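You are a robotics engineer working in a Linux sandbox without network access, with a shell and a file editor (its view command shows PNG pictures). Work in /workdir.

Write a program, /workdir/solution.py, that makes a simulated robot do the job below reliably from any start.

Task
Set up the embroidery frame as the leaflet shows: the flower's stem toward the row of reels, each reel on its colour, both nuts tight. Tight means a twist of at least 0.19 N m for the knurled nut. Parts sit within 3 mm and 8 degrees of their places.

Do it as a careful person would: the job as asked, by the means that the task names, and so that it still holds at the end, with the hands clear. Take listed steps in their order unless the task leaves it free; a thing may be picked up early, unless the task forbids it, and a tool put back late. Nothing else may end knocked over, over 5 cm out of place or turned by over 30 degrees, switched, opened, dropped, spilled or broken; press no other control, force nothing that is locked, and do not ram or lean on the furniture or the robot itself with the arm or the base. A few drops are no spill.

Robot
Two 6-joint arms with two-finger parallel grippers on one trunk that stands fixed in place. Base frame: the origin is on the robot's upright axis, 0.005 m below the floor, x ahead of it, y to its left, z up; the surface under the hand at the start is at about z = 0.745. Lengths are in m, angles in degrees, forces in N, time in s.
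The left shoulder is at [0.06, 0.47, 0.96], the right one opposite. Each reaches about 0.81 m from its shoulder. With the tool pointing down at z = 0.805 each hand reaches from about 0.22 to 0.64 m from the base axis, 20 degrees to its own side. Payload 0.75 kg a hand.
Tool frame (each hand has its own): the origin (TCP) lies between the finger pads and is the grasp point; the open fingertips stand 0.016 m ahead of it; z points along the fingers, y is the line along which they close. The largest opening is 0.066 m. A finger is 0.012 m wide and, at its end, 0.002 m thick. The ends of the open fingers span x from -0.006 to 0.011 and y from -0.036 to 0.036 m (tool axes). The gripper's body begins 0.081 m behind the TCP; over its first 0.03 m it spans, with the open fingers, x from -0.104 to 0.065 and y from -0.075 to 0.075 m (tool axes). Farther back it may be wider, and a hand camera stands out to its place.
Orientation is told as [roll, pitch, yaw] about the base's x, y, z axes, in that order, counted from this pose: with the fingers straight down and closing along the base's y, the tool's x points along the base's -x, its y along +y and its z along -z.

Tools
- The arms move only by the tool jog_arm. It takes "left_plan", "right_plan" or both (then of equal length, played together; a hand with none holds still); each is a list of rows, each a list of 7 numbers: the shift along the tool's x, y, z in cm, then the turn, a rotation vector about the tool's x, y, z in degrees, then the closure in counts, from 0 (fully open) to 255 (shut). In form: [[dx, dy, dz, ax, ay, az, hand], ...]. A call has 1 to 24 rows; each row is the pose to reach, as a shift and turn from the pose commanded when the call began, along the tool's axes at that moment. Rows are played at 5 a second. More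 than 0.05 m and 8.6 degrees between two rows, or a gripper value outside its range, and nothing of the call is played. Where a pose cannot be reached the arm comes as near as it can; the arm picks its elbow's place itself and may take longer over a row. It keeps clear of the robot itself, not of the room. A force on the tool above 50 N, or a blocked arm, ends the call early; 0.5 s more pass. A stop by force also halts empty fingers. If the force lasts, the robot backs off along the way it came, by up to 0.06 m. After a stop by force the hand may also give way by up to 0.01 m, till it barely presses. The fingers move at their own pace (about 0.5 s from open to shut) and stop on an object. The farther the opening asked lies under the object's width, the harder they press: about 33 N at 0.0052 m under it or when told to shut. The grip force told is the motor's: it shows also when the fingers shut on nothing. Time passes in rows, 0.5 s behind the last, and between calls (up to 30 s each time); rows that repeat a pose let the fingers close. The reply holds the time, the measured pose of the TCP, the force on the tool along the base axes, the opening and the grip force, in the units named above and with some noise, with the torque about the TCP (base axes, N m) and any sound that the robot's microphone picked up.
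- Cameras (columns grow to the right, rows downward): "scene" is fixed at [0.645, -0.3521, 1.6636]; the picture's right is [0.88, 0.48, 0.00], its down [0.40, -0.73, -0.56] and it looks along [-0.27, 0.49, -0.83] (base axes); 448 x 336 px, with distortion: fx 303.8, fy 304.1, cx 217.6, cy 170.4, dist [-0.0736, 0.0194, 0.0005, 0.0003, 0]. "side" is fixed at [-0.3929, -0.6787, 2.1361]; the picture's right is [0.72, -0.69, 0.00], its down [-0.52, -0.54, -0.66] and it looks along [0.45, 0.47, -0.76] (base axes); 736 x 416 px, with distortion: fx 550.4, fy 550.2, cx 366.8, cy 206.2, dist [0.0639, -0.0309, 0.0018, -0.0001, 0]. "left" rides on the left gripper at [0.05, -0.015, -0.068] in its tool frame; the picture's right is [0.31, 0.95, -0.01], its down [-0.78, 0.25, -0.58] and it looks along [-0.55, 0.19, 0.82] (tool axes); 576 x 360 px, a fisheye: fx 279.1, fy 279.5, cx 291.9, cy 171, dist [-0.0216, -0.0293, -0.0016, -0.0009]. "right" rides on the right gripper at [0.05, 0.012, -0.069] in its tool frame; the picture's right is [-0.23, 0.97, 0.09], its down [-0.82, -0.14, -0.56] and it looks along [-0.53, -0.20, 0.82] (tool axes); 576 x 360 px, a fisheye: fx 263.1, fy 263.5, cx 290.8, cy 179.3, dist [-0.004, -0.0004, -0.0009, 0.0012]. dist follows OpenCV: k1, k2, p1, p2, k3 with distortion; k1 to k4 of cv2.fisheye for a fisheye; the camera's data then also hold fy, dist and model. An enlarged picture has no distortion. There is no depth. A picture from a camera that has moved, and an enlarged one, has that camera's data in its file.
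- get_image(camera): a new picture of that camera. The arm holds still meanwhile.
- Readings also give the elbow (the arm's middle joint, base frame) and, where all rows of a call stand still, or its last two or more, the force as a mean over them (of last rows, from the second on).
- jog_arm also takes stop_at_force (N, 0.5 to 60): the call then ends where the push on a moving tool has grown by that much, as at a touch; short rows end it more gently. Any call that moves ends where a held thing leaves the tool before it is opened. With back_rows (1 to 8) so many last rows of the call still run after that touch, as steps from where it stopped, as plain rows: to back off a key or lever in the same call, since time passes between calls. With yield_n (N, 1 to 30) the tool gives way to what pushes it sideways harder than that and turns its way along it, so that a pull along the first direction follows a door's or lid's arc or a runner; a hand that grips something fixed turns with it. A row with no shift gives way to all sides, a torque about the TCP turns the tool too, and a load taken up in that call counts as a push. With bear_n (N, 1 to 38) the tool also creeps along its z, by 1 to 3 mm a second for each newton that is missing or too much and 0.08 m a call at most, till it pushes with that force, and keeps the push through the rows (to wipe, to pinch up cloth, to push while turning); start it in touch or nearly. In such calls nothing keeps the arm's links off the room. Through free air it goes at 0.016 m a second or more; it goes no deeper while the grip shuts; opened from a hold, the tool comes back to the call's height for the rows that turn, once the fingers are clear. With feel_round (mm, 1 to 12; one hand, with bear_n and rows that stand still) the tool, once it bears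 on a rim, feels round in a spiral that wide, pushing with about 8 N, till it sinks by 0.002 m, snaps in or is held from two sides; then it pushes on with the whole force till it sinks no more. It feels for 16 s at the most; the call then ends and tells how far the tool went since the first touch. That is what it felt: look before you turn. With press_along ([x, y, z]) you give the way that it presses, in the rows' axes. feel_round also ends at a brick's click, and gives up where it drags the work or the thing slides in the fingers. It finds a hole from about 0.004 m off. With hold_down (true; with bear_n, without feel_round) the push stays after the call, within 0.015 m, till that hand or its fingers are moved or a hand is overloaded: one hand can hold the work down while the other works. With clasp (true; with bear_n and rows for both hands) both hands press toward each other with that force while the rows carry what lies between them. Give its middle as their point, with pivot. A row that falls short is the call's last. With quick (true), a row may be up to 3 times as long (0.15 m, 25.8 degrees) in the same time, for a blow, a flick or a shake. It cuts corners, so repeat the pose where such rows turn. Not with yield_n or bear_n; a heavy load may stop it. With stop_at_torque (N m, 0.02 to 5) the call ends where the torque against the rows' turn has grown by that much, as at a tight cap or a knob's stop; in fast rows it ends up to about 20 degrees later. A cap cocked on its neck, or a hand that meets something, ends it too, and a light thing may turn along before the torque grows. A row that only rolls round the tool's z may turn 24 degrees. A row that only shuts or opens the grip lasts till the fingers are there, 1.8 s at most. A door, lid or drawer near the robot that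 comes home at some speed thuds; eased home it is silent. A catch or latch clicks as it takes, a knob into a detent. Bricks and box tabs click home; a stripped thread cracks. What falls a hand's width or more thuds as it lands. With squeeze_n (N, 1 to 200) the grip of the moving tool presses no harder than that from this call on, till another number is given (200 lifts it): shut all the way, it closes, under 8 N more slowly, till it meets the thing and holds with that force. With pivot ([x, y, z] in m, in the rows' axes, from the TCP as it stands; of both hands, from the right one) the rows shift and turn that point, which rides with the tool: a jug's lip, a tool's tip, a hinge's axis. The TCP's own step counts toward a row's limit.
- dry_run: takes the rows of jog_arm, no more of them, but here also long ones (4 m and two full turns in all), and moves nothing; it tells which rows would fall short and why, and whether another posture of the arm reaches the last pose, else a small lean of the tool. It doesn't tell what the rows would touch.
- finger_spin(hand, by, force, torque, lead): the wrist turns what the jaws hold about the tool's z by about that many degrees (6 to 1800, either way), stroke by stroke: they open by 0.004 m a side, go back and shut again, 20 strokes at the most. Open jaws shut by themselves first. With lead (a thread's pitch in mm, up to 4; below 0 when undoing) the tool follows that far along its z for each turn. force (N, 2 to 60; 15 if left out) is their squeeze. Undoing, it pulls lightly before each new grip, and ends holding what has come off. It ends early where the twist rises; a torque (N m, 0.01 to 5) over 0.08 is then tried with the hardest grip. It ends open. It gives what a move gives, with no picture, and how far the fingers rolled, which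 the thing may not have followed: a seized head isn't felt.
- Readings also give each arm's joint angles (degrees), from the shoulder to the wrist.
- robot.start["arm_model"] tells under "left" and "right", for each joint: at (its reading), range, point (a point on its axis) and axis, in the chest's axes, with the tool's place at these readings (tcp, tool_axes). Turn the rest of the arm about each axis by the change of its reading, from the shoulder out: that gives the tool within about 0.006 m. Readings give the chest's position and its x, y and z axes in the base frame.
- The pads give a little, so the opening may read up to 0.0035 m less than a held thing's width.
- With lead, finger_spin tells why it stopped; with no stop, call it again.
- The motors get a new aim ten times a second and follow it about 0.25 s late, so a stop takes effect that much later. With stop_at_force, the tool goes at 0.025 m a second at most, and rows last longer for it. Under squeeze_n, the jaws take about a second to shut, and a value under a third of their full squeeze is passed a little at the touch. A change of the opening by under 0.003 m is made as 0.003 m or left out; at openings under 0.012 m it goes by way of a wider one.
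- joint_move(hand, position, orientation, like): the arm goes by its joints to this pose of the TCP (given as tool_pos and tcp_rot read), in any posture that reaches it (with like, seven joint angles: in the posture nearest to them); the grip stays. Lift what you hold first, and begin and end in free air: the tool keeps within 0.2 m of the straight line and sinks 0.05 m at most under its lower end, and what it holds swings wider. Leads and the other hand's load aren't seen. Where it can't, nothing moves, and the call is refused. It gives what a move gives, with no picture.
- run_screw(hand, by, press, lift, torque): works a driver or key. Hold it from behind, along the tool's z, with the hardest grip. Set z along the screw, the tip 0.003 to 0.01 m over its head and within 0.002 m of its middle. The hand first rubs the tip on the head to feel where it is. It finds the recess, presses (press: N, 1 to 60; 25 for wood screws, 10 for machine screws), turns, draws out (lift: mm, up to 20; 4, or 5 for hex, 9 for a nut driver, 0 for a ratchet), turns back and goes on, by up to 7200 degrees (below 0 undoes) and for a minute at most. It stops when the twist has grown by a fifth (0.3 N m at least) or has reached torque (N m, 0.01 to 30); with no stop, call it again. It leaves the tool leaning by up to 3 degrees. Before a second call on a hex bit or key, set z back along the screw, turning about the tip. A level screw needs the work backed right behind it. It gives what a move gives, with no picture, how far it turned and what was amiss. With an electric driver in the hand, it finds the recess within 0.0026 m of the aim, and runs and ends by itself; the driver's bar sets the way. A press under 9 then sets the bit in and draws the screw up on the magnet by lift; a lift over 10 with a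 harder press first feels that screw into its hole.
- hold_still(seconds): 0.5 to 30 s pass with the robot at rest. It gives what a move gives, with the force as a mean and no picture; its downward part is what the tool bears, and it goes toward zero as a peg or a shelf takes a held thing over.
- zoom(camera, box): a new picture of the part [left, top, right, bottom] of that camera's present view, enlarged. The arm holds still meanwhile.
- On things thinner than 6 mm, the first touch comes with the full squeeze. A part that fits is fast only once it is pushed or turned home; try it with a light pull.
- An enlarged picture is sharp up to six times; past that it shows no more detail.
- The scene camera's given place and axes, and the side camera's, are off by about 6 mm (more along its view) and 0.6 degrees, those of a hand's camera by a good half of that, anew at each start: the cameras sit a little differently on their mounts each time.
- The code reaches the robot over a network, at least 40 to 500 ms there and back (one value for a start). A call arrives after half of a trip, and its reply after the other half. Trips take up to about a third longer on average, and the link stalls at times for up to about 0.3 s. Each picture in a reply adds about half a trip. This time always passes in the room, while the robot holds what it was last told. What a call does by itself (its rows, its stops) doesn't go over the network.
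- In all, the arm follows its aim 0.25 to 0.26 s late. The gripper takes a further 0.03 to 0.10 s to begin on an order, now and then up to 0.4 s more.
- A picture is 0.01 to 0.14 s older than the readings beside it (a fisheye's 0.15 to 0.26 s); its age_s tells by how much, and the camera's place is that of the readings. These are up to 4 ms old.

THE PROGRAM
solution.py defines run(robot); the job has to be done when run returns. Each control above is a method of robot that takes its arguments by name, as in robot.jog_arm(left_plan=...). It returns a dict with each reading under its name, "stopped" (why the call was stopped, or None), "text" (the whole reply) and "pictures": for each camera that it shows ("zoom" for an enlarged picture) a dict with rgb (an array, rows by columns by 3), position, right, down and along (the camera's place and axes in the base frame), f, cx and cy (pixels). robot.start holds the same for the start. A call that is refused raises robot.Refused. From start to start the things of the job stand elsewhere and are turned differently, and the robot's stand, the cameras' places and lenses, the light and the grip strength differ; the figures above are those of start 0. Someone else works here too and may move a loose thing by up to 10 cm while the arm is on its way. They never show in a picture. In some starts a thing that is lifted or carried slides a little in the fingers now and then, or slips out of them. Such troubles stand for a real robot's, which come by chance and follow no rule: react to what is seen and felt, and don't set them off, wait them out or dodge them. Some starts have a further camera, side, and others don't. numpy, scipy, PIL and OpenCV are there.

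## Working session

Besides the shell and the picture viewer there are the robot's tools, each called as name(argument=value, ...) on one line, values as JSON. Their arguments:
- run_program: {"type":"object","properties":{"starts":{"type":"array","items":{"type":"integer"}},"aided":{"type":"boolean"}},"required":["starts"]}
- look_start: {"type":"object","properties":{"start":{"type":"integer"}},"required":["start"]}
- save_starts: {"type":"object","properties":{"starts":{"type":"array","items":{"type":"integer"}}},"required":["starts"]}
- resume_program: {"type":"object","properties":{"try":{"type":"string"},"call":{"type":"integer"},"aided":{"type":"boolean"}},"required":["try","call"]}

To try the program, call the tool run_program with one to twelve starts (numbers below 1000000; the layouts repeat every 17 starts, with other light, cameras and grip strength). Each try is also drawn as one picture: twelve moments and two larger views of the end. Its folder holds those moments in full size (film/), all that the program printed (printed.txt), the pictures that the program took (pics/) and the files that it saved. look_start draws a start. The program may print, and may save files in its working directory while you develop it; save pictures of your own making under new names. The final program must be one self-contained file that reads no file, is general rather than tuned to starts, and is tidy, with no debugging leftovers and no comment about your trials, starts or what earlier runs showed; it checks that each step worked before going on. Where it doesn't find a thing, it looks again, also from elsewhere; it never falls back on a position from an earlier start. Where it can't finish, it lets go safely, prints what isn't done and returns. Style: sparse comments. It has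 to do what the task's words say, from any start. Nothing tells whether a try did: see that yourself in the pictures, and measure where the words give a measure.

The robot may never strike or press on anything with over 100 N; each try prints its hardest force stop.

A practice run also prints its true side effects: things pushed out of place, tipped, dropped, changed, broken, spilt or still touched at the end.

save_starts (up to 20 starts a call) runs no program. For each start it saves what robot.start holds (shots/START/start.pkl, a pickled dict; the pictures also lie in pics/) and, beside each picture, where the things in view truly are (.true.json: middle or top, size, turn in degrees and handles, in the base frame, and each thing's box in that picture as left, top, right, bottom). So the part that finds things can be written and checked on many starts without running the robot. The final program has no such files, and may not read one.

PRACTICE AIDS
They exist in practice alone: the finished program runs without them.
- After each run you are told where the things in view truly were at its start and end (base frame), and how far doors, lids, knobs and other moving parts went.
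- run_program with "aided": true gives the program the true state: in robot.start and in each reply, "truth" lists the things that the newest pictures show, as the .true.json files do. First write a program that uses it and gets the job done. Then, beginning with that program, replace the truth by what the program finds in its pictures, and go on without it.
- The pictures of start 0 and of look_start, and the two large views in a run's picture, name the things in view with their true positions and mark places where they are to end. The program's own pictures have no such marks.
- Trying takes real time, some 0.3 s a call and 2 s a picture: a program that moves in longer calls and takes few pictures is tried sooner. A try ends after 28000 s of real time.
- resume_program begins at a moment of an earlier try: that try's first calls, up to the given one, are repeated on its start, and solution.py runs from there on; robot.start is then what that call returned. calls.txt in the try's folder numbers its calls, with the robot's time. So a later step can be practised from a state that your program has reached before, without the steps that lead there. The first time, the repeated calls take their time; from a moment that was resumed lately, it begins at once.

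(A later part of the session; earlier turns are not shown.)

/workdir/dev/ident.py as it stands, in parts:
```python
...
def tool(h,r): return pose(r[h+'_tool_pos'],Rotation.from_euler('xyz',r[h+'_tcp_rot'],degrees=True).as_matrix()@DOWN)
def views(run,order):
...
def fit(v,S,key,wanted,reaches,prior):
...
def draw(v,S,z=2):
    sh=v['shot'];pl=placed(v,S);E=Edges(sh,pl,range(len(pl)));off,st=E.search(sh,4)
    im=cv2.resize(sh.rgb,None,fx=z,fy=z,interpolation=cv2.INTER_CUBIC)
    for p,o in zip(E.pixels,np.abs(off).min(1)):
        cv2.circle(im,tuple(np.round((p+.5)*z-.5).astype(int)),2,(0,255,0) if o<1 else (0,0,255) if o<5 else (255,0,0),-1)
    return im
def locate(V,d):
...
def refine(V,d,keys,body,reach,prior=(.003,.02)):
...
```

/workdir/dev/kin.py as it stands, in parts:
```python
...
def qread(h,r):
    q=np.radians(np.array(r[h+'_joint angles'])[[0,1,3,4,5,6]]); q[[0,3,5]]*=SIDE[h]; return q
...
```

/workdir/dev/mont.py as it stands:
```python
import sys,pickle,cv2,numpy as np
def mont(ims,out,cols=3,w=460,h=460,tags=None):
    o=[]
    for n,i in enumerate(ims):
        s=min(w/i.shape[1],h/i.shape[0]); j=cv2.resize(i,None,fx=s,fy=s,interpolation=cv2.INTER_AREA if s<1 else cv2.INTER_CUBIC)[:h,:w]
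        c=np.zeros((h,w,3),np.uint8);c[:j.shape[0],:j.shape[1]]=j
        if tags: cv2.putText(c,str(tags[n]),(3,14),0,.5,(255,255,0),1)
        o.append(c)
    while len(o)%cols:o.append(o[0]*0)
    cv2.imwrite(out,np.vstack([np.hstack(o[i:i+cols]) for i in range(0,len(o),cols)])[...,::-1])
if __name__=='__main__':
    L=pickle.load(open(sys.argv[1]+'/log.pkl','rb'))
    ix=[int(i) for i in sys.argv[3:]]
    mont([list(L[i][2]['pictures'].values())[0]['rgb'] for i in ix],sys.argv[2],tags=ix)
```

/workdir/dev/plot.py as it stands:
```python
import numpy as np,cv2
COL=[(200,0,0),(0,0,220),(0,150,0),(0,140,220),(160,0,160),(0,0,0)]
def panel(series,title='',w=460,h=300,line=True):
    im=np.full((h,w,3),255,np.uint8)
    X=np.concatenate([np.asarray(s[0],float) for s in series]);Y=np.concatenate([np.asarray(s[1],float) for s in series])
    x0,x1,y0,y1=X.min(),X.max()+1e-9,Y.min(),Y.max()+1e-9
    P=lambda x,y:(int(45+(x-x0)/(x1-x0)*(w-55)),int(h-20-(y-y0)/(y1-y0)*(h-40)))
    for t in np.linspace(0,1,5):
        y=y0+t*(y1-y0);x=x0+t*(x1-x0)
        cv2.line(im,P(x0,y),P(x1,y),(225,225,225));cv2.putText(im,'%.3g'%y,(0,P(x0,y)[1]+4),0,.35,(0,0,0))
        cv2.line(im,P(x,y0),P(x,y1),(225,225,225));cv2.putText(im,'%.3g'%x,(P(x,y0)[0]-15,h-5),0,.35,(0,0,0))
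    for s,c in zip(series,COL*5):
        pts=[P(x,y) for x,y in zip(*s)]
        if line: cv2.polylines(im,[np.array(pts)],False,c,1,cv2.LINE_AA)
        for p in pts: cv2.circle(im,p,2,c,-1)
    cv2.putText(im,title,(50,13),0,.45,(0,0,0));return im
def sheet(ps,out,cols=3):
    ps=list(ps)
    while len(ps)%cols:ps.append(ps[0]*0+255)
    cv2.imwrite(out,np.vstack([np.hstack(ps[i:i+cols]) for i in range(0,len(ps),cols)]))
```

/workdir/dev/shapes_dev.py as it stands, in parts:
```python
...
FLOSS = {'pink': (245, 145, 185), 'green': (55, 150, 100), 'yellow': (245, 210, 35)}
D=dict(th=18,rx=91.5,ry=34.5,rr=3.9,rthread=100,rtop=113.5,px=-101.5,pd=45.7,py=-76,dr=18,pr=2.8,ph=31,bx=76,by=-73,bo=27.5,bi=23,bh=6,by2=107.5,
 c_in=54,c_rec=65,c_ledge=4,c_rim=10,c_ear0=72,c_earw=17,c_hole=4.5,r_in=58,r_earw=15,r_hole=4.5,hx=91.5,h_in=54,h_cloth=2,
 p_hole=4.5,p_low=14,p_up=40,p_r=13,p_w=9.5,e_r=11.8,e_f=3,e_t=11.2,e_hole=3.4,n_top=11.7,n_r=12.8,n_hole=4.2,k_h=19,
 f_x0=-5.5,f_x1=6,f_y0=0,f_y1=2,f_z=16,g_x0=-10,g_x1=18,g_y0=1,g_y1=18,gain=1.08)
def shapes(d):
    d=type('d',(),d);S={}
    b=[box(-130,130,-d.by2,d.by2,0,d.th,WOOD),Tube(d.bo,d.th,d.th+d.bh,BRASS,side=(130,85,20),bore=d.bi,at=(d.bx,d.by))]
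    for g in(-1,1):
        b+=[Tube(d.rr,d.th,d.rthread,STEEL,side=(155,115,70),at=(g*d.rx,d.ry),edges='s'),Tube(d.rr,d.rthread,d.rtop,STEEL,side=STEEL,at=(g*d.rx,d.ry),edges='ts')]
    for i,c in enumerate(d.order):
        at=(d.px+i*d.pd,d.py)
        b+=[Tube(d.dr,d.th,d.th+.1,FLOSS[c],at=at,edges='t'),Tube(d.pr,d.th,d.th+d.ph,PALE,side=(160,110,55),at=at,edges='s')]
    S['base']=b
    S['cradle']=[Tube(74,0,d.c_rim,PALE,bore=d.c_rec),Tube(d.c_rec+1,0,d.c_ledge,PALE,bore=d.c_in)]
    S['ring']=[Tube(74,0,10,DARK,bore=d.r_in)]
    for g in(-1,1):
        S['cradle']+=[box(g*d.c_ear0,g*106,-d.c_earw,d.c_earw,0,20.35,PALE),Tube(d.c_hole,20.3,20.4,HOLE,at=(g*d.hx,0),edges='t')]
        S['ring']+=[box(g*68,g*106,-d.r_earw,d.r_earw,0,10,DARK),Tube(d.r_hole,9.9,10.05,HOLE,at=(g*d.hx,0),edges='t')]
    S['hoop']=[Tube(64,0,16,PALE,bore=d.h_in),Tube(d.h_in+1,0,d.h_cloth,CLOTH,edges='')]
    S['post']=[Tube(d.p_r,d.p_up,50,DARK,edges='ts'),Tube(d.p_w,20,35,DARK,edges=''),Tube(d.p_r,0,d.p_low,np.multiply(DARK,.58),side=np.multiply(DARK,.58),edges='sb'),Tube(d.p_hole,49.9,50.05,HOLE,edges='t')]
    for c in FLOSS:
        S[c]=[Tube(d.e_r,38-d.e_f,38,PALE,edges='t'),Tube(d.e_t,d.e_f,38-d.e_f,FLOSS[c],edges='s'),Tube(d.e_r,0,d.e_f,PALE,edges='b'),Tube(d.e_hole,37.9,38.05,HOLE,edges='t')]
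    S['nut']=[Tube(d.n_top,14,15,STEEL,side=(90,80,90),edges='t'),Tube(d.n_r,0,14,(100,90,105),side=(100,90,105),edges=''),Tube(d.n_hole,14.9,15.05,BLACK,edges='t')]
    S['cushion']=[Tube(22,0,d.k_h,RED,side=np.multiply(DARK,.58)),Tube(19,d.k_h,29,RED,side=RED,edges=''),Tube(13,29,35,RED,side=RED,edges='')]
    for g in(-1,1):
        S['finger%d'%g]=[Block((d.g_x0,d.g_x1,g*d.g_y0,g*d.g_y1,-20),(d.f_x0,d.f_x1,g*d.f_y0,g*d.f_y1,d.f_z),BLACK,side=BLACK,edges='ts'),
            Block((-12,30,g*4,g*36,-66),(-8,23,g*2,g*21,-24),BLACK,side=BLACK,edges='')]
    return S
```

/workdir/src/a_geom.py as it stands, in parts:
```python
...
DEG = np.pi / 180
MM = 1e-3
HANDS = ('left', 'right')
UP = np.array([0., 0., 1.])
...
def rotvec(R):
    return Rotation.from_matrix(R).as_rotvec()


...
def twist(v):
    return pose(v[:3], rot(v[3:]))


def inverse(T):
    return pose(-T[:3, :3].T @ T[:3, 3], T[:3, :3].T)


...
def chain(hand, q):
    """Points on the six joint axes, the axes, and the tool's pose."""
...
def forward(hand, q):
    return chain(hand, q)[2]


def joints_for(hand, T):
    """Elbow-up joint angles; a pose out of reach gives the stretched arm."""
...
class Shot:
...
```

```bash
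cd /workdir; sed -i "s/box(-130,130,/box(-d.bx2,d.bx2,/; s/by2=107.5,/by2=106.8,bx2=129.3,/" dev/shapes_dev.py
cat > t.py <<'E'
exec(open('dev/ident.py').read())
d=dict(D,**pickle.load(open('dev/dims.pkl','rb')))
d.update(bx2=129.3,by2=106.8,rx=90,ry=32.5,px=-100,pd=45,py=-75.3,bx=75,by=-71.2,hx=90)
V=views('007_start0',['yellow','green','pink'])[:48]+views('004_start0',['yellow','green','pink'])+views('007_start14',['yellow','green','pink'])[:48]
locate(V,d)
for it in range(3): d,txt=refine(V,d,'th ry rr rtop px pd py dr pr bx by bo bi bh by2 bx2'.split(),'base',4)
print(txt)
W=V[:16]+V[-16:]
for s in range(37):
    r=pickle.load(open(f'shots/{s}/start.pkl','rb'))
    for h in HANDS:
        sh=Shot(h,r['pictures'][h]);W.append(dict(h=h,shot=sh,r=r,s=1,objs=[],order=V[0]['order'],cam=sh.told.copy()))
for v in W: v['mount']=inverse(tool(v['h'],v['r']))@v['shot'].told;v['objs']=[]
for reach in(14,14,12,10,10,10,8,8):
    d,txt=refine(W,d,'f_x0 f_x1 f_y0 f_y1 f_z g_x0 g_x1 g_y0 g_y1 gain'.split(),'finger',reach,(.003,.005));print(txt)
D['gain']=d['gain'];S=shapes(dict(d,order=V[0]['order']));X=[]
for v in W:
    m=v['mount'];fit(v,S,'mount',[0,1],[20,8,3,3],[.004,.01]);T=inverse(m)@v['mount'];X.append(np.r_[T[:3,3]*1e3,rotvec(T[:3,:3])/DEG])
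X=np.array(X);print(X[:8],X[:16].std(0),X[16:32].std(0),X[32:].mean(0),X[32:].std(0))
mont([draw(W[i],S) for i in(2,3,4,33,40,45)],'pics/m1.png',2,768,480)
pickle.dump(d,open('dev/dims.pkl','wb'))
E
time python3 t.py
```

```text
base n=110 w=0.77 th=20.47(0.10) ry=32.66(0.04) rr=3.88(0.01) rtop=114.97(0.27) px=-100.26(0.04) pd=45.11(0.02) py=-75.40(0.03) dr=17.97(0.01) pr=2.97(0.02) bx=75.09(0.04) by=-71.25(0.04) bo=26.94(0.02) bi=22.96(0.02) bh=7.57(0.05) by2=106.94(0.04) bx2=129.43(0.04)
finger n=106 w=0.56 f_x0=-5.14(0.34) f_x1=5.80(0.28) f_y0=0.34(0.04) f_y1=2.21(0.17) f_z=18.35(0.56) g_x0=-15.68(0.40) g_x1=14.74(0.20) g_y0=3.08(0.06) g_y1=19.75(0.44) gain=1.07(0.01)
finger n=106 w=0.83 f_x0=-2.43(0.48) f_x1=7.86(0.40) f_y0=0.27(0.04) f_y1=1.93(0.09) f_z=16.15(0.75) g_x0=-15.26(0.67) g_x1=14.77(0.26) g_y0=3.82(0.08) g_y1=18.56(0.43) gain=1.02(0.01)
finger n=106 w=0.89 f_x0=-1.45(0.46) f_x1=8.56(0.38) f_y0=0.28(0.04) f_y1=1.92(0.07) f_z=15.01(0.74) g_x0=-13.96(0.71) g_x1=15.25(0.27) g_y0=3.71(0.09) g_y1=18.03(0.40) gain=1.00(0.01)
finger n=106 w=0.88 f_x0=-0.98(0.46) f_x1=8.95(0.38) f_y0=0.22(0.03) f_y1=1.85(0.07) f_z=14.37(0.74) g_x0=-13.26(0.71) g_x1=15.52(0.27) g_y0=3.59(0.09) g_y1=17.67(0.39) gain=0.99(0.01)
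finger n=106 w=0.87 f_x0=-0.82(0.44) f_x1=9.08(0.37) f_y0=0.18(0.03) f_y1=1.79(0.07) f_z=14.16(0.70) g_x0=-13.02(0.67) g_x1=15.64(0.26) g_y0=3.53(0.08) g_y1=17.45(0.37) gain=0.99(0.01)
finger n=106 w=0.88 f_x0=-0.90(0.12) f_x1=8.98(0.09) f_y0=0.18(0.03) f_y1=1.79(0.06) f_z=14.10(0.38) g_x0=-13.09(0.25) g_x1=15.54(0.12) g_y0=3.52(0.06) g_y1=17.41(0.25) gain=0.99(0.00)
finger n=106 w=0.86 f_x0=-0.67(0.46) f_x1=9.19(0.38) f_y0=0.17(0.03) f_y1=1.79(0.07) f_z=13.86(0.74) g_x0=-12.75(0.70) g_x1=15.69(0.27) g_y0=3.49(0.08) g_y1=17.31(0.39) gain=0.98(0.01)
finger n=105 w=0.86 f_x0=-0.51(0.46) f_x1=9.33(0.38) f_y0=0.17(0.03) f_y1=1.78(0.07) f_z=13.63(0.74) g_x0=-12.52(0.70) g_x1=15.77(0.27) g_y0=3.47(0.08) g_y1=17.20(0.39) gain=0.98(0.01)
[[ 1.17  0.57  2.44 -0.14  0.13 -0.15]
 [ 2.19  0.71  5.03 -0.24  0.2   0.06]
 [ 1.41  0.93  1.36 -0.05  0.12 -0.  ]
 [ 1.    0.86  1.04 -0.08  0.27 -0.16]
 [ 0.25  1.3  -1.9  -0.08  0.03 -0.22]
 [ 1.38  0.46  2.78 -0.08  0.13  0.03]
 [ 1.5   0.77  2.89 -0.12  0.1  -0.09]
 [ 1.22  0.63  2.8  -0.16  0.17 -0.12]] [0.4  0.31 2.31 0.06 0.06 0.08] [1.09 1.04 3.16 0.08 0.08 0.17] [ 0.36  0.11 -0.96  0.    0.05  0.  ] [1.8  1.97 3.07 0.12 0.15 0.29]
real	0m32.935s
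user	0m32.510s
sys	0m0.624s
```

View /workdir/pics/m1.png

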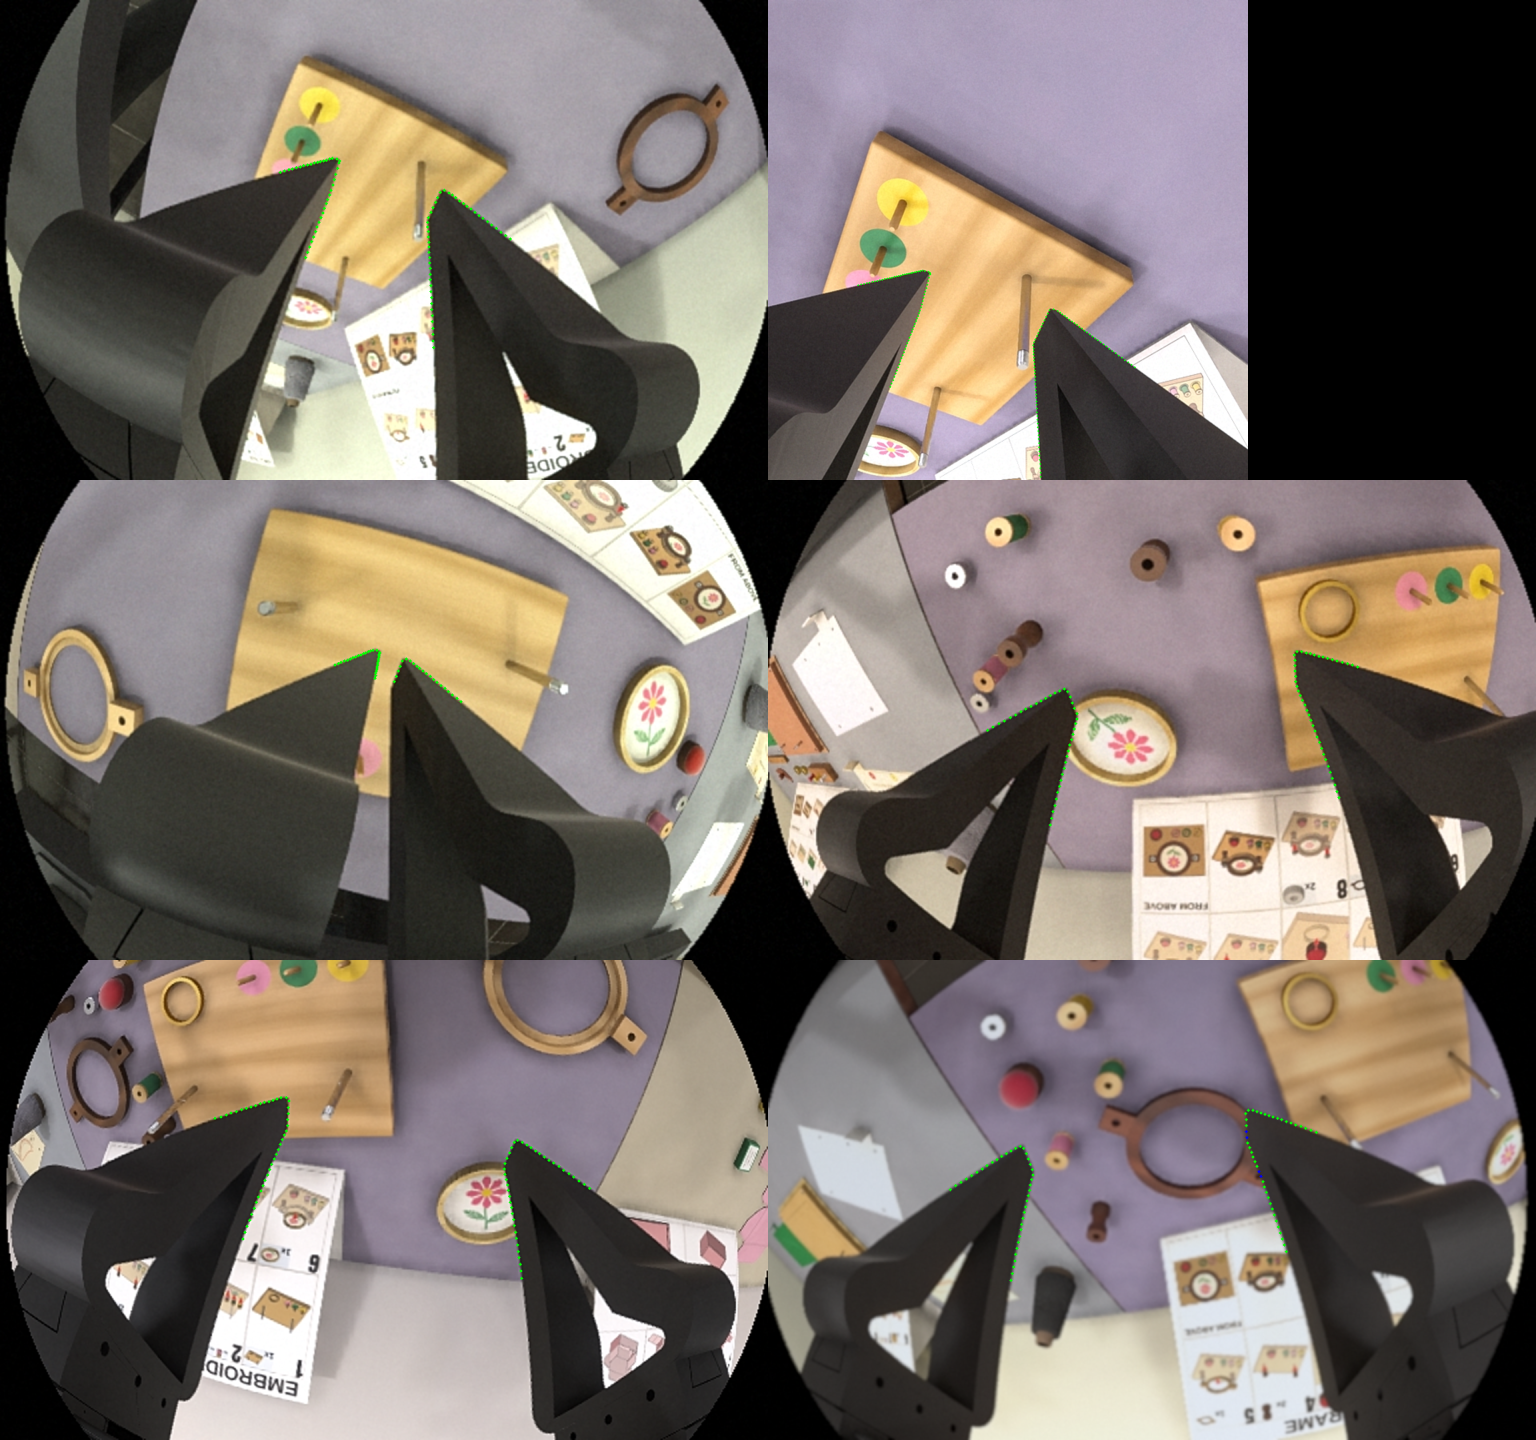

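```bash
cd /workdir; cat > t.py <<'E'
exec(open('dev/ident.py').read())
d=dict(D,**pickle.load(open('dev/dims.pkl','rb')));d.update(gain=1,th=20);D['gain']=1
VV={r:views(r,['yellow','green','pink']) for r in('007_start0','007_start14')}
W=[dict(v) for V in VV.values() for v in V[:16]]
for s in range(37):
    r=pickle.load(open(f'shots/{s}/start.pkl','rb'))
    for h in HANDS:
        sh=Shot(h,r['pictures'][h]);W.append(dict(h=h,shot=sh,r=r,s=1,objs=[],order=W[0]['order'],cam=sh.told.copy()))
for v in W: v['mount']=inverse(tool(v['h'],v['r']))@v['shot'].told;v['objs']=[]
d['f_z']=15.7
for reach in(10,8,8,6,6):
    d,txt=refine(W,d,'f_x0 f_x1 f_y0 f_y1 g_x0 g_x1 g_y0 g_y1'.split(),'finger',reach,(.003,.005))
print(txt);pickle.dump(d,open('dev/dims.pkl','wb'))
out={}
for r,V in VV.items():
    V=[v for v in V if v['shot'].model];locate(V,d);S=shapes(dict(d,order=V[0]['order']));o=[]
    for v in V:
        E,_,w,J,H=fit(v,S,'cam',[0],[4,3,3],[.01,.05]);o.append(dict(r={k:x for k,x in v['r'].items() if k!='pictures'},cam=v['cam'],told=v['shot'].told,H=H,w=w.mean()))
    out[r]=o;print(np.array([x['w'] for x in o]))
pickle.dump(out,open('dev/poses.pkl','wb'))
E
python3 t.py
cat > t2.py <<'E'
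exec(open('dev/ident.py').read())
from scipy.optimize import least_squares
from kin import qread
h='left';ps=[[] for _ in range(6)]
def grav(q):
    P,A,T=chain(h,q);ms=[(.8,P[1]+(P[2]-P[1])*.7,2),(.75,P[2]+(P[3]-P[2])*.62,3),(1.0,P[3]+T[:3,2]*.09,6)]
    return np.array([sum(m*9.8*np.cross(c-P[j],-UP)@A[j] for m,c,n in ms if j<n) for j in range(6)])
for run,O in pickle.load(open('dev/poses.pkl','rb')).items():
  q=np.array([joints_for(h,tool(h,o['r'])) for o in O]);qr=np.array([qread(h,o['r']) for o in O]);print('ik-read',(q-qr).mean(0)/DEG)
  qc=np.array([o['r']['qc'] for o in O]);G=np.array([grav(x) for x in q]);sg=np.zeros_like(q)
  for i in range(1,len(q)): sg[i]=np.clip(sg[i-1]+(qr[i]-qr[i-1])/(.4*DEG),-1,1)
  M=inverse(tool(h,O[0]['r']))@O[0]['told'];Ls=[np.linalg.cholesky(np.linalg.inv(np.linalg.inv(o['H']/2)+np.diag([2e-4]*3+[1e-3]*3)**2)).T*(o['w']>.5) for o in O]
  F={'off':np.ones_like(q),'grav':G,'sgrav':np.tanh(G/.05),'back':sg,'sin':np.sin(q),'cos':np.cos(q),'sin2':np.sin(2*q),'cos2':np.cos(2*q),'lin':q}
  for use in (['off'],['off','grav'],['off','grav','back'],['off','grav','sgrav'],['off','grav','sgrav','back'],['off','grav','sgrav','back','sin','cos'],['off','grav','sgrav','back','lin']):
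    def err(x):
        dq=sum(F[k]*x[12+6*i:18+6*i] for i,k in enumerate(use))*DEG;o=[]
        for i in range(len(q)):
            T=inverse(O[i]['cam'])@twist(np.r_[x[:3]*MM,x[3:6]*DEG])@forward(h,q[i]+dq[i])@M@twist(np.r_[x[6:9]*MM,x[9:12]*DEG])
            o.append(np.r_[T[:3,3],rotvec(T[:3,:3])])
        return np.array(o)
    pr=np.r_[[.3]*3,[2]*3,[.5]*3,[3]*3,[.3]*6*len(use)]
    r=least_squares(lambda x:np.r_[np.concatenate([L@e for L,e in zip(Ls,err(x))]),x*pr],np.zeros(len(pr)),loss='soft_l1',max_nfev=15)
    e=err(r.x)*([1e3]*3+[1/DEG]*3);print(use,'cost %.0f'%r.cost,np.median(np.abs(e[:36]),0)*1.48)
    if len(use)>4 or len(use)==2:
        print('  world',r.x[:6],'mount',r.x[6:12]);[print('  ',k,r.x[12+6*i:18+6*i]) for i,k in enumerate(use)]
E
python3 t2.py
```

```text
finger n=106 w=0.83 f_x0=-1.56(0.18) f_x1=8.46(0.18) f_y0=0.17(0.03) f_y1=1.83(0.07) g_x0=-14.28(0.20) g_x1=15.33(0.19) g_y0=3.65(0.05) g_y1=18.13(0.19)
[0.83 0.73 0.7  0.84 0.67 0.87 0.8  0.86 0.85 0.79 0.79 0.86 0.66 0.74 0.82 0.63 0.87 0.71 0.8  0.78 0.73 0.68 0.8  0.66 0.69 0.68 0.68 0.9  0.66 0.86 0.67 0.69 0.84 0.57 0.74 0.7  0.79 0.78 0.79
 0.75 0.73 0.72 0.77 0.76 0.76 0.76 0.76 0.77 0.75 0.76 0.77 0.74 0.75 0.75 0.74 0.76 0.75 0.77 0.76 0.75 0.76 0.78 0.77 0.74 0.77 0.76 0.76 0.77 0.75 0.75 0.75 0.77 0.76 0.76 0.75 0.75 0.73 0.74
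 0.75 0.74 0.74 0.77 0.76 0.74]
[0.82 0.7  0.72 0.81 0.66 0.86 0.74 0.88 0.91 0.83 0.74 0.85 0.86 0.66 0.71 0.7  0.86 0.68 0.87 0.76 0.65 0.75 0.8  0.83 0.67 0.74 0.86 0.69 0.67 0.62 0.66 0.89 0.65 0.69 0.87 0.78 0.79 0.79 0.79
 0.78 0.77 0.76 0.78 0.78 0.77 0.77 0.77 0.77 0.78 0.77 0.77 0.77 0.78 0.79 0.79 0.77 0.76 0.76 0.77 0.77 0.77 0.77 0.76 0.76 0.78 0.77 0.78 0.77 0.77 0.77 0.78 0.77 0.75 0.75 0.76 0.76 0.78 0.77
 0.76 0.77 0.77 0.79 0.76 0.78]
ik-read [ 0.   -0.04  0.03  0.   -0.03 -0.04]
['off'] cost 264 [1.07 1.28 1.3  0.31 0.12 0.27]
['off', 'grav'] cost 699 [2.45 3.47 2.08 0.69 0.48 0.5 ]
  world [-0.03 -0.08 -0.29  0.01 -0.17 -0.19] mount [ 0.01 -0.16  0.3  -0.79  0.35 -0.42]
   off [-0.36  0.58 -0.07  1.93 -1.08 -0.53]
   grav [ 0.    0.04  0.01 -0.05 -0.05  0.  ]
['off', 'grav', 'back'] cost 416 [3.97 2.15 1.46 0.41 0.53 0.35]
['off', 'grav', 'sgrav'] cost 679 [2.65 3.55 1.95 0.74 0.55 0.49]
['off', 'grav', 'sgrav', 'back'] cost 385 [3.92 1.92 1.22 0.42 0.54 0.37]
['off', 'grav', 'sgrav', 'back', 'sin', 'cos'] cost 460 [5.09 2.16 1.44 0.33 0.76 0.28]
  world [-0.01 -0.03 -0.12  0.26 -0.27 -0.06] mount [ 0.02 -0.01  0.15 -0.76  0.47 -0.1 ]
   off [-0.12  0.22 -0.04  1.12 -0.5  -0.33]
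   grav [-0.    0.09 -0.04  0.01  0.01  0.  ]
   sgrav [ 0.    0.22 -0.04  0.04  0.05 -0.  ]
   back [-0.02 -0.05 -0.    0.02  0.04 -0.02]
   sin [ 0.04 -0.18 -0.08 -0.01 -0.44  0.18]
   cos [-0.13  0.26 -0.06  1.09 -0.28 -0.12]
['off', 'grav', 'sgrav', 'back', 'lin'] cost 265 [2.23 1.8  0.46 0.3  0.31 0.33]
  world [-0.05 -0.1  -0.36 -0.09 -0.27 -0.33] mount [ 0.09 -0.17  0.43 -0.59  0.52 -0.65]
   off [-0.66  0.68 -0.12  2.46 -0.84 -0.75]
   grav [ 0.    0.01  0.05 -0.07 -0.15  0.  ]
   sgrav [ 0.    0.68 -0.12  0.02 -0.   -0.  ]
   back [-0.02 -0.01  0.01 -0.01  0.01 -0.03]
   lin [ 0.07 -0.6  -0.35  0.08  0.01  0.11]
ik-read [-0.   -0.05  0.04  0.01 -0.03 -0.04]
['off'] cost 765 [6.16 3.3  3.94 0.5  0.6  0.56]
['off', 'grav'] cost 719 [6.19 3.66 3.22 0.39 0.65 0.61]
  world [-0.02 -0.15 -0.31 -0.19  0.58 -0.08] mount [ 0.11  0.05  0.74 -0.8   0.33 -0.66]
   off [-0.05  0.46 -0.13 -1.7  -0.32 -0.69]
   grav [-0.    0.04  0.27 -0.36 -0.42  0.  ]
['off', 'grav', 'back'] cost 683 [5.51 3.72 1.7  0.59 0.78 0.65]
['off', 'grav', 'sgrav'] cost 645 [4.06 2.47 3.5  0.33 0.68 0.34]
['off', 'grav', 'sgrav', 'back'] cost 474 [5.01 2.43 1.15 0.4  0.5  0.31]
['off', 'grav', 'sgrav', 'back', 'sin', 'cos'] cost 402 [4.41 1.96 0.85 0.37 0.56 0.32]
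  world [-0.04 -0.15 -0.39 -0.22  0.47  0.18] mount [ 0.36  0.45  1.24 -0.43  0.15 -0.53]
   off [ 0.    0.67  0.02 -1.08 -0.26 -0.28]
   grav [-0.   -0.09  0.19 -0.24 -0.2  -0.  ]
   sgrav [-0.    0.36  0.02 -0.02 -0.07  0.  ]
   back [-0.    0.    0.01 -0.02  0.   -0.05]
   sin [-1.04 -0.38 -0.15  0.33 -0.05  0.14]
   cos [-0.67  0.69  0.45 -0.91 -0.88 -0.03]
['off', 'grav', 'sgrav', 'back', 'lin'] cost 703 [4.6  2.27 1.45 0.54 0.65 0.36]
  world [-0.06 -0.17 -0.39 -0.35  0.52 -0.08] mount [ 0.16 -0.01  0.73 -0.5   0.09 -0.81]
   off [-0.36  0.65 -0.01 -1.93 -0.73 -0.58]
   grav [ 0.   -0.01  0.35 -0.18 -0.28  0.  ]
   sgrav [-0.    0.46 -0.01 -0.16 -0.24 -0.  ]
   back [-0.02  0.02  0.02 -0.07  0.01 -0.08]
   lin [-0.73 -0.53 -0.52  0.22  0.27  0.15]
```

```bash
cd /workdir; python3 - <<'E'
s=open('t2.py').read()
s=s.replace("""    r=least_squares(lambda x:np.r_[np.concatenate([L@e for L,e in zip(Ls,err(x))]),x*pr],np.zeros(len(pr)),loss='soft_l1',max_nfev=15)
""","""    f=lambda x:np.r_[np.concatenate([L@e for L,e in zip(Ls,err(x))]),x*pr];x=np.zeros(len(pr))
    for it in range(3):
        f0=f(x);J=np.array([(f(x+e*1e-4)-f0)/1e-4 for e in np.eye(len(x))]).T;x=x-np.linalg.lstsq(J,f0)[0]
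    r=type('r',(),dict(x=x,cost=(f(x)**2).sum()))
""").replace("len(use)==2","len(use)==3")
open('t2.py','w').write(s)
E
python3 t2.py
```

```text
ik-read [ 0.   -0.04  0.03  0.   -0.03 -0.04]
['off'] cost 143 [0.68 0.59 0.26 0.15 0.11 0.1 ]
['off', 'grav'] cost 134 [0.64 0.41 0.3  0.09 0.11 0.09]
['off', 'grav', 'back'] cost 131 [0.68 0.4  0.27 0.1  0.1  0.1 ]
  world [-1.63  1.77 -6.24  0.12  0.17  0.3 ] mount [ 1.06  0.14  2.56 -0.33  0.02 -0.04]
   off [-1.65 -0.11 -0.55  2.92 -0.14 -1.87]
   grav [ 0.    0.   -0.    0.11 -0.25 -0.  ]
   back [-0.01  0.01  0.    0.    0.    0.01]
['off', 'grav', 'sgrav'] cost 133 [0.63 0.42 0.32 0.09 0.11 0.1 ]
  world [-1.53  1.88 -6.07  0.11  0.17  0.28] mount [ 1.01  0.06  2.69 -0.33  0.03 -0.04]
   off [-1.65 -0.07 -0.3   2.92 -0.14 -1.89]
   grav [ 0.    0.    0.01 -0.   -0.31  0.  ]
   sgrav [ 0.   -0.07 -0.3   0.02  0.02  0.  ]
['off', 'grav', 'sgrav', 'back'] cost 130 [0.66 0.43 0.3  0.09 0.11 0.1 ]
['off', 'grav', 'sgrav', 'back', 'sin', 'cos'] cost 121 [0.55 0.49 0.27 0.09 0.09 0.11]
  world [-1.88  1.96 -5.33  0.12  0.2   0.36] mount [ 1.16  0.06  2.53 -0.34  0.01 -0.06]
   off [-1.44  0.02 -0.37  2.34 -0.35 -1.84]
   grav [ 0.   -0.05  0.08  0.32 -0.37  0.  ]
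   sgrav [ 0.    0.02 -0.37  0.01  0.01  0.  ]
   back [-0.01  0.01  0.    0.    0.    0.01]
   sin [ 0.11  0.44 -0.15  0.19  0.13  0.05]
   cos [-0.25  0.27 -0.07  0.61  0.   -0.05]
['off', 'grav', 'sgrav', 'back', 'lin'] cost 123 [0.62 0.45 0.32 0.08 0.11 0.1 ]
  world [-1.75  2.13 -5.85  0.13  0.2   0.33] mount [ 1.02  0.05  2.63 -0.34  0.03 -0.04]
   off [-1.69  0.04 -0.38  2.92 -0.18 -1.88]
   grav [-0.   -0.03  0.03 -0.22 -0.37  0.  ]
   sgrav [ 0.    0.04 -0.38  0.02  0.01  0.  ]
   back [-0.01  0.01  0.    0.    0.   -0.  ]
   lin [-0.    0.22  0.05 -0.18  0.02  0.04]
ik-read [-0.   -0.05  0.04  0.01 -0.03 -0.04]
['off'] cost 179 [0.64 0.69 0.15 0.17 0.1  0.1 ]
['off', 'grav'] cost 164 [0.7  0.48 0.19 0.09 0.11 0.1 ]
['off', 'grav', 'back'] cost 155 [0.63 0.46 0.18 0.09 0.11 0.1 ]
  world [-0.52 -1.95 -6.17  0.01  0.14  0.07] mount [ 1.75 -1.87  9.59  0.   -0.13 -0.16]
   off [ 0.99 -0.57  0.45 -1.83  0.81 -0.21]
   grav [-0.    0.   -0.02 -0.36 -0.41 -0.  ]
   back [0.01 0.   0.   0.02 0.   0.03]
['off', 'grav', 'sgrav'] cost 163 [0.69 0.47 0.19 0.09 0.1  0.09]
  world [-0.58 -1.64 -6.33  0.03  0.15  0.09] mount [ 1.83 -1.76  9.51  0.01 -0.13 -0.17]
   off [ 0.98 -0.5   0.23 -1.83  0.8  -0.19]
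   grav [-0.    0.   -0.03 -0.47 -0.52  0.  ]
   sgrav [-0.   -0.05  0.23  0.    0.02  0.  ]
['off', 'grav', 'sgrav', 'back'] cost 153 [0.62 0.44 0.19 0.09 0.11 0.1 ]
['off', 'grav', 'sgrav', 'back', 'sin', 'cos'] cost 143 [0.53 0.44 0.17 0.08 0.12 0.09]
  world [-0.99 -0.76 -6.53  0.08  0.21  0.18] mount [ 1.73 -1.69  9.12 -0.04 -0.13 -0.16]
   off [ 0.9   0.35 -0.16 -1.77  0.71 -0.18]
   grav [ 0.   -0.19  0.19 -0.17 -1.04  0.  ]
   sgrav [-0.   -0.09 -0.16  0.02  0.01  0.  ]
   back [0.01 0.   0.   0.02 0.   0.01]
   sin [-0.03  1.19 -0.11  0.33 -0.05  0.07]
   cos [-0.06  0.24  0.05 -0.08  0.28  0.01]
['off', 'grav', 'sgrav', 'back', 'lin'] cost 146 [0.53 0.42 0.2  0.07 0.11 0.1 ]
  world [-0.96 -0.86 -6.53  0.07  0.21  0.17] mount [ 1.73 -1.69  9.23 -0.03 -0.13 -0.16]
   off [ 0.84  0.06  0.02 -1.84  0.97 -0.19]
   grav [-0.   -0.09  0.08 -0.26 -0.85  0.  ]
   sgrav [-0.   -0.07  0.02  0.01  0.01 -0.  ]
   back [0.01 0.   0.   0.02 0.01 0.01]
   lin [-0.05  0.52 -0.02  0.24 -0.15  0.04]
```

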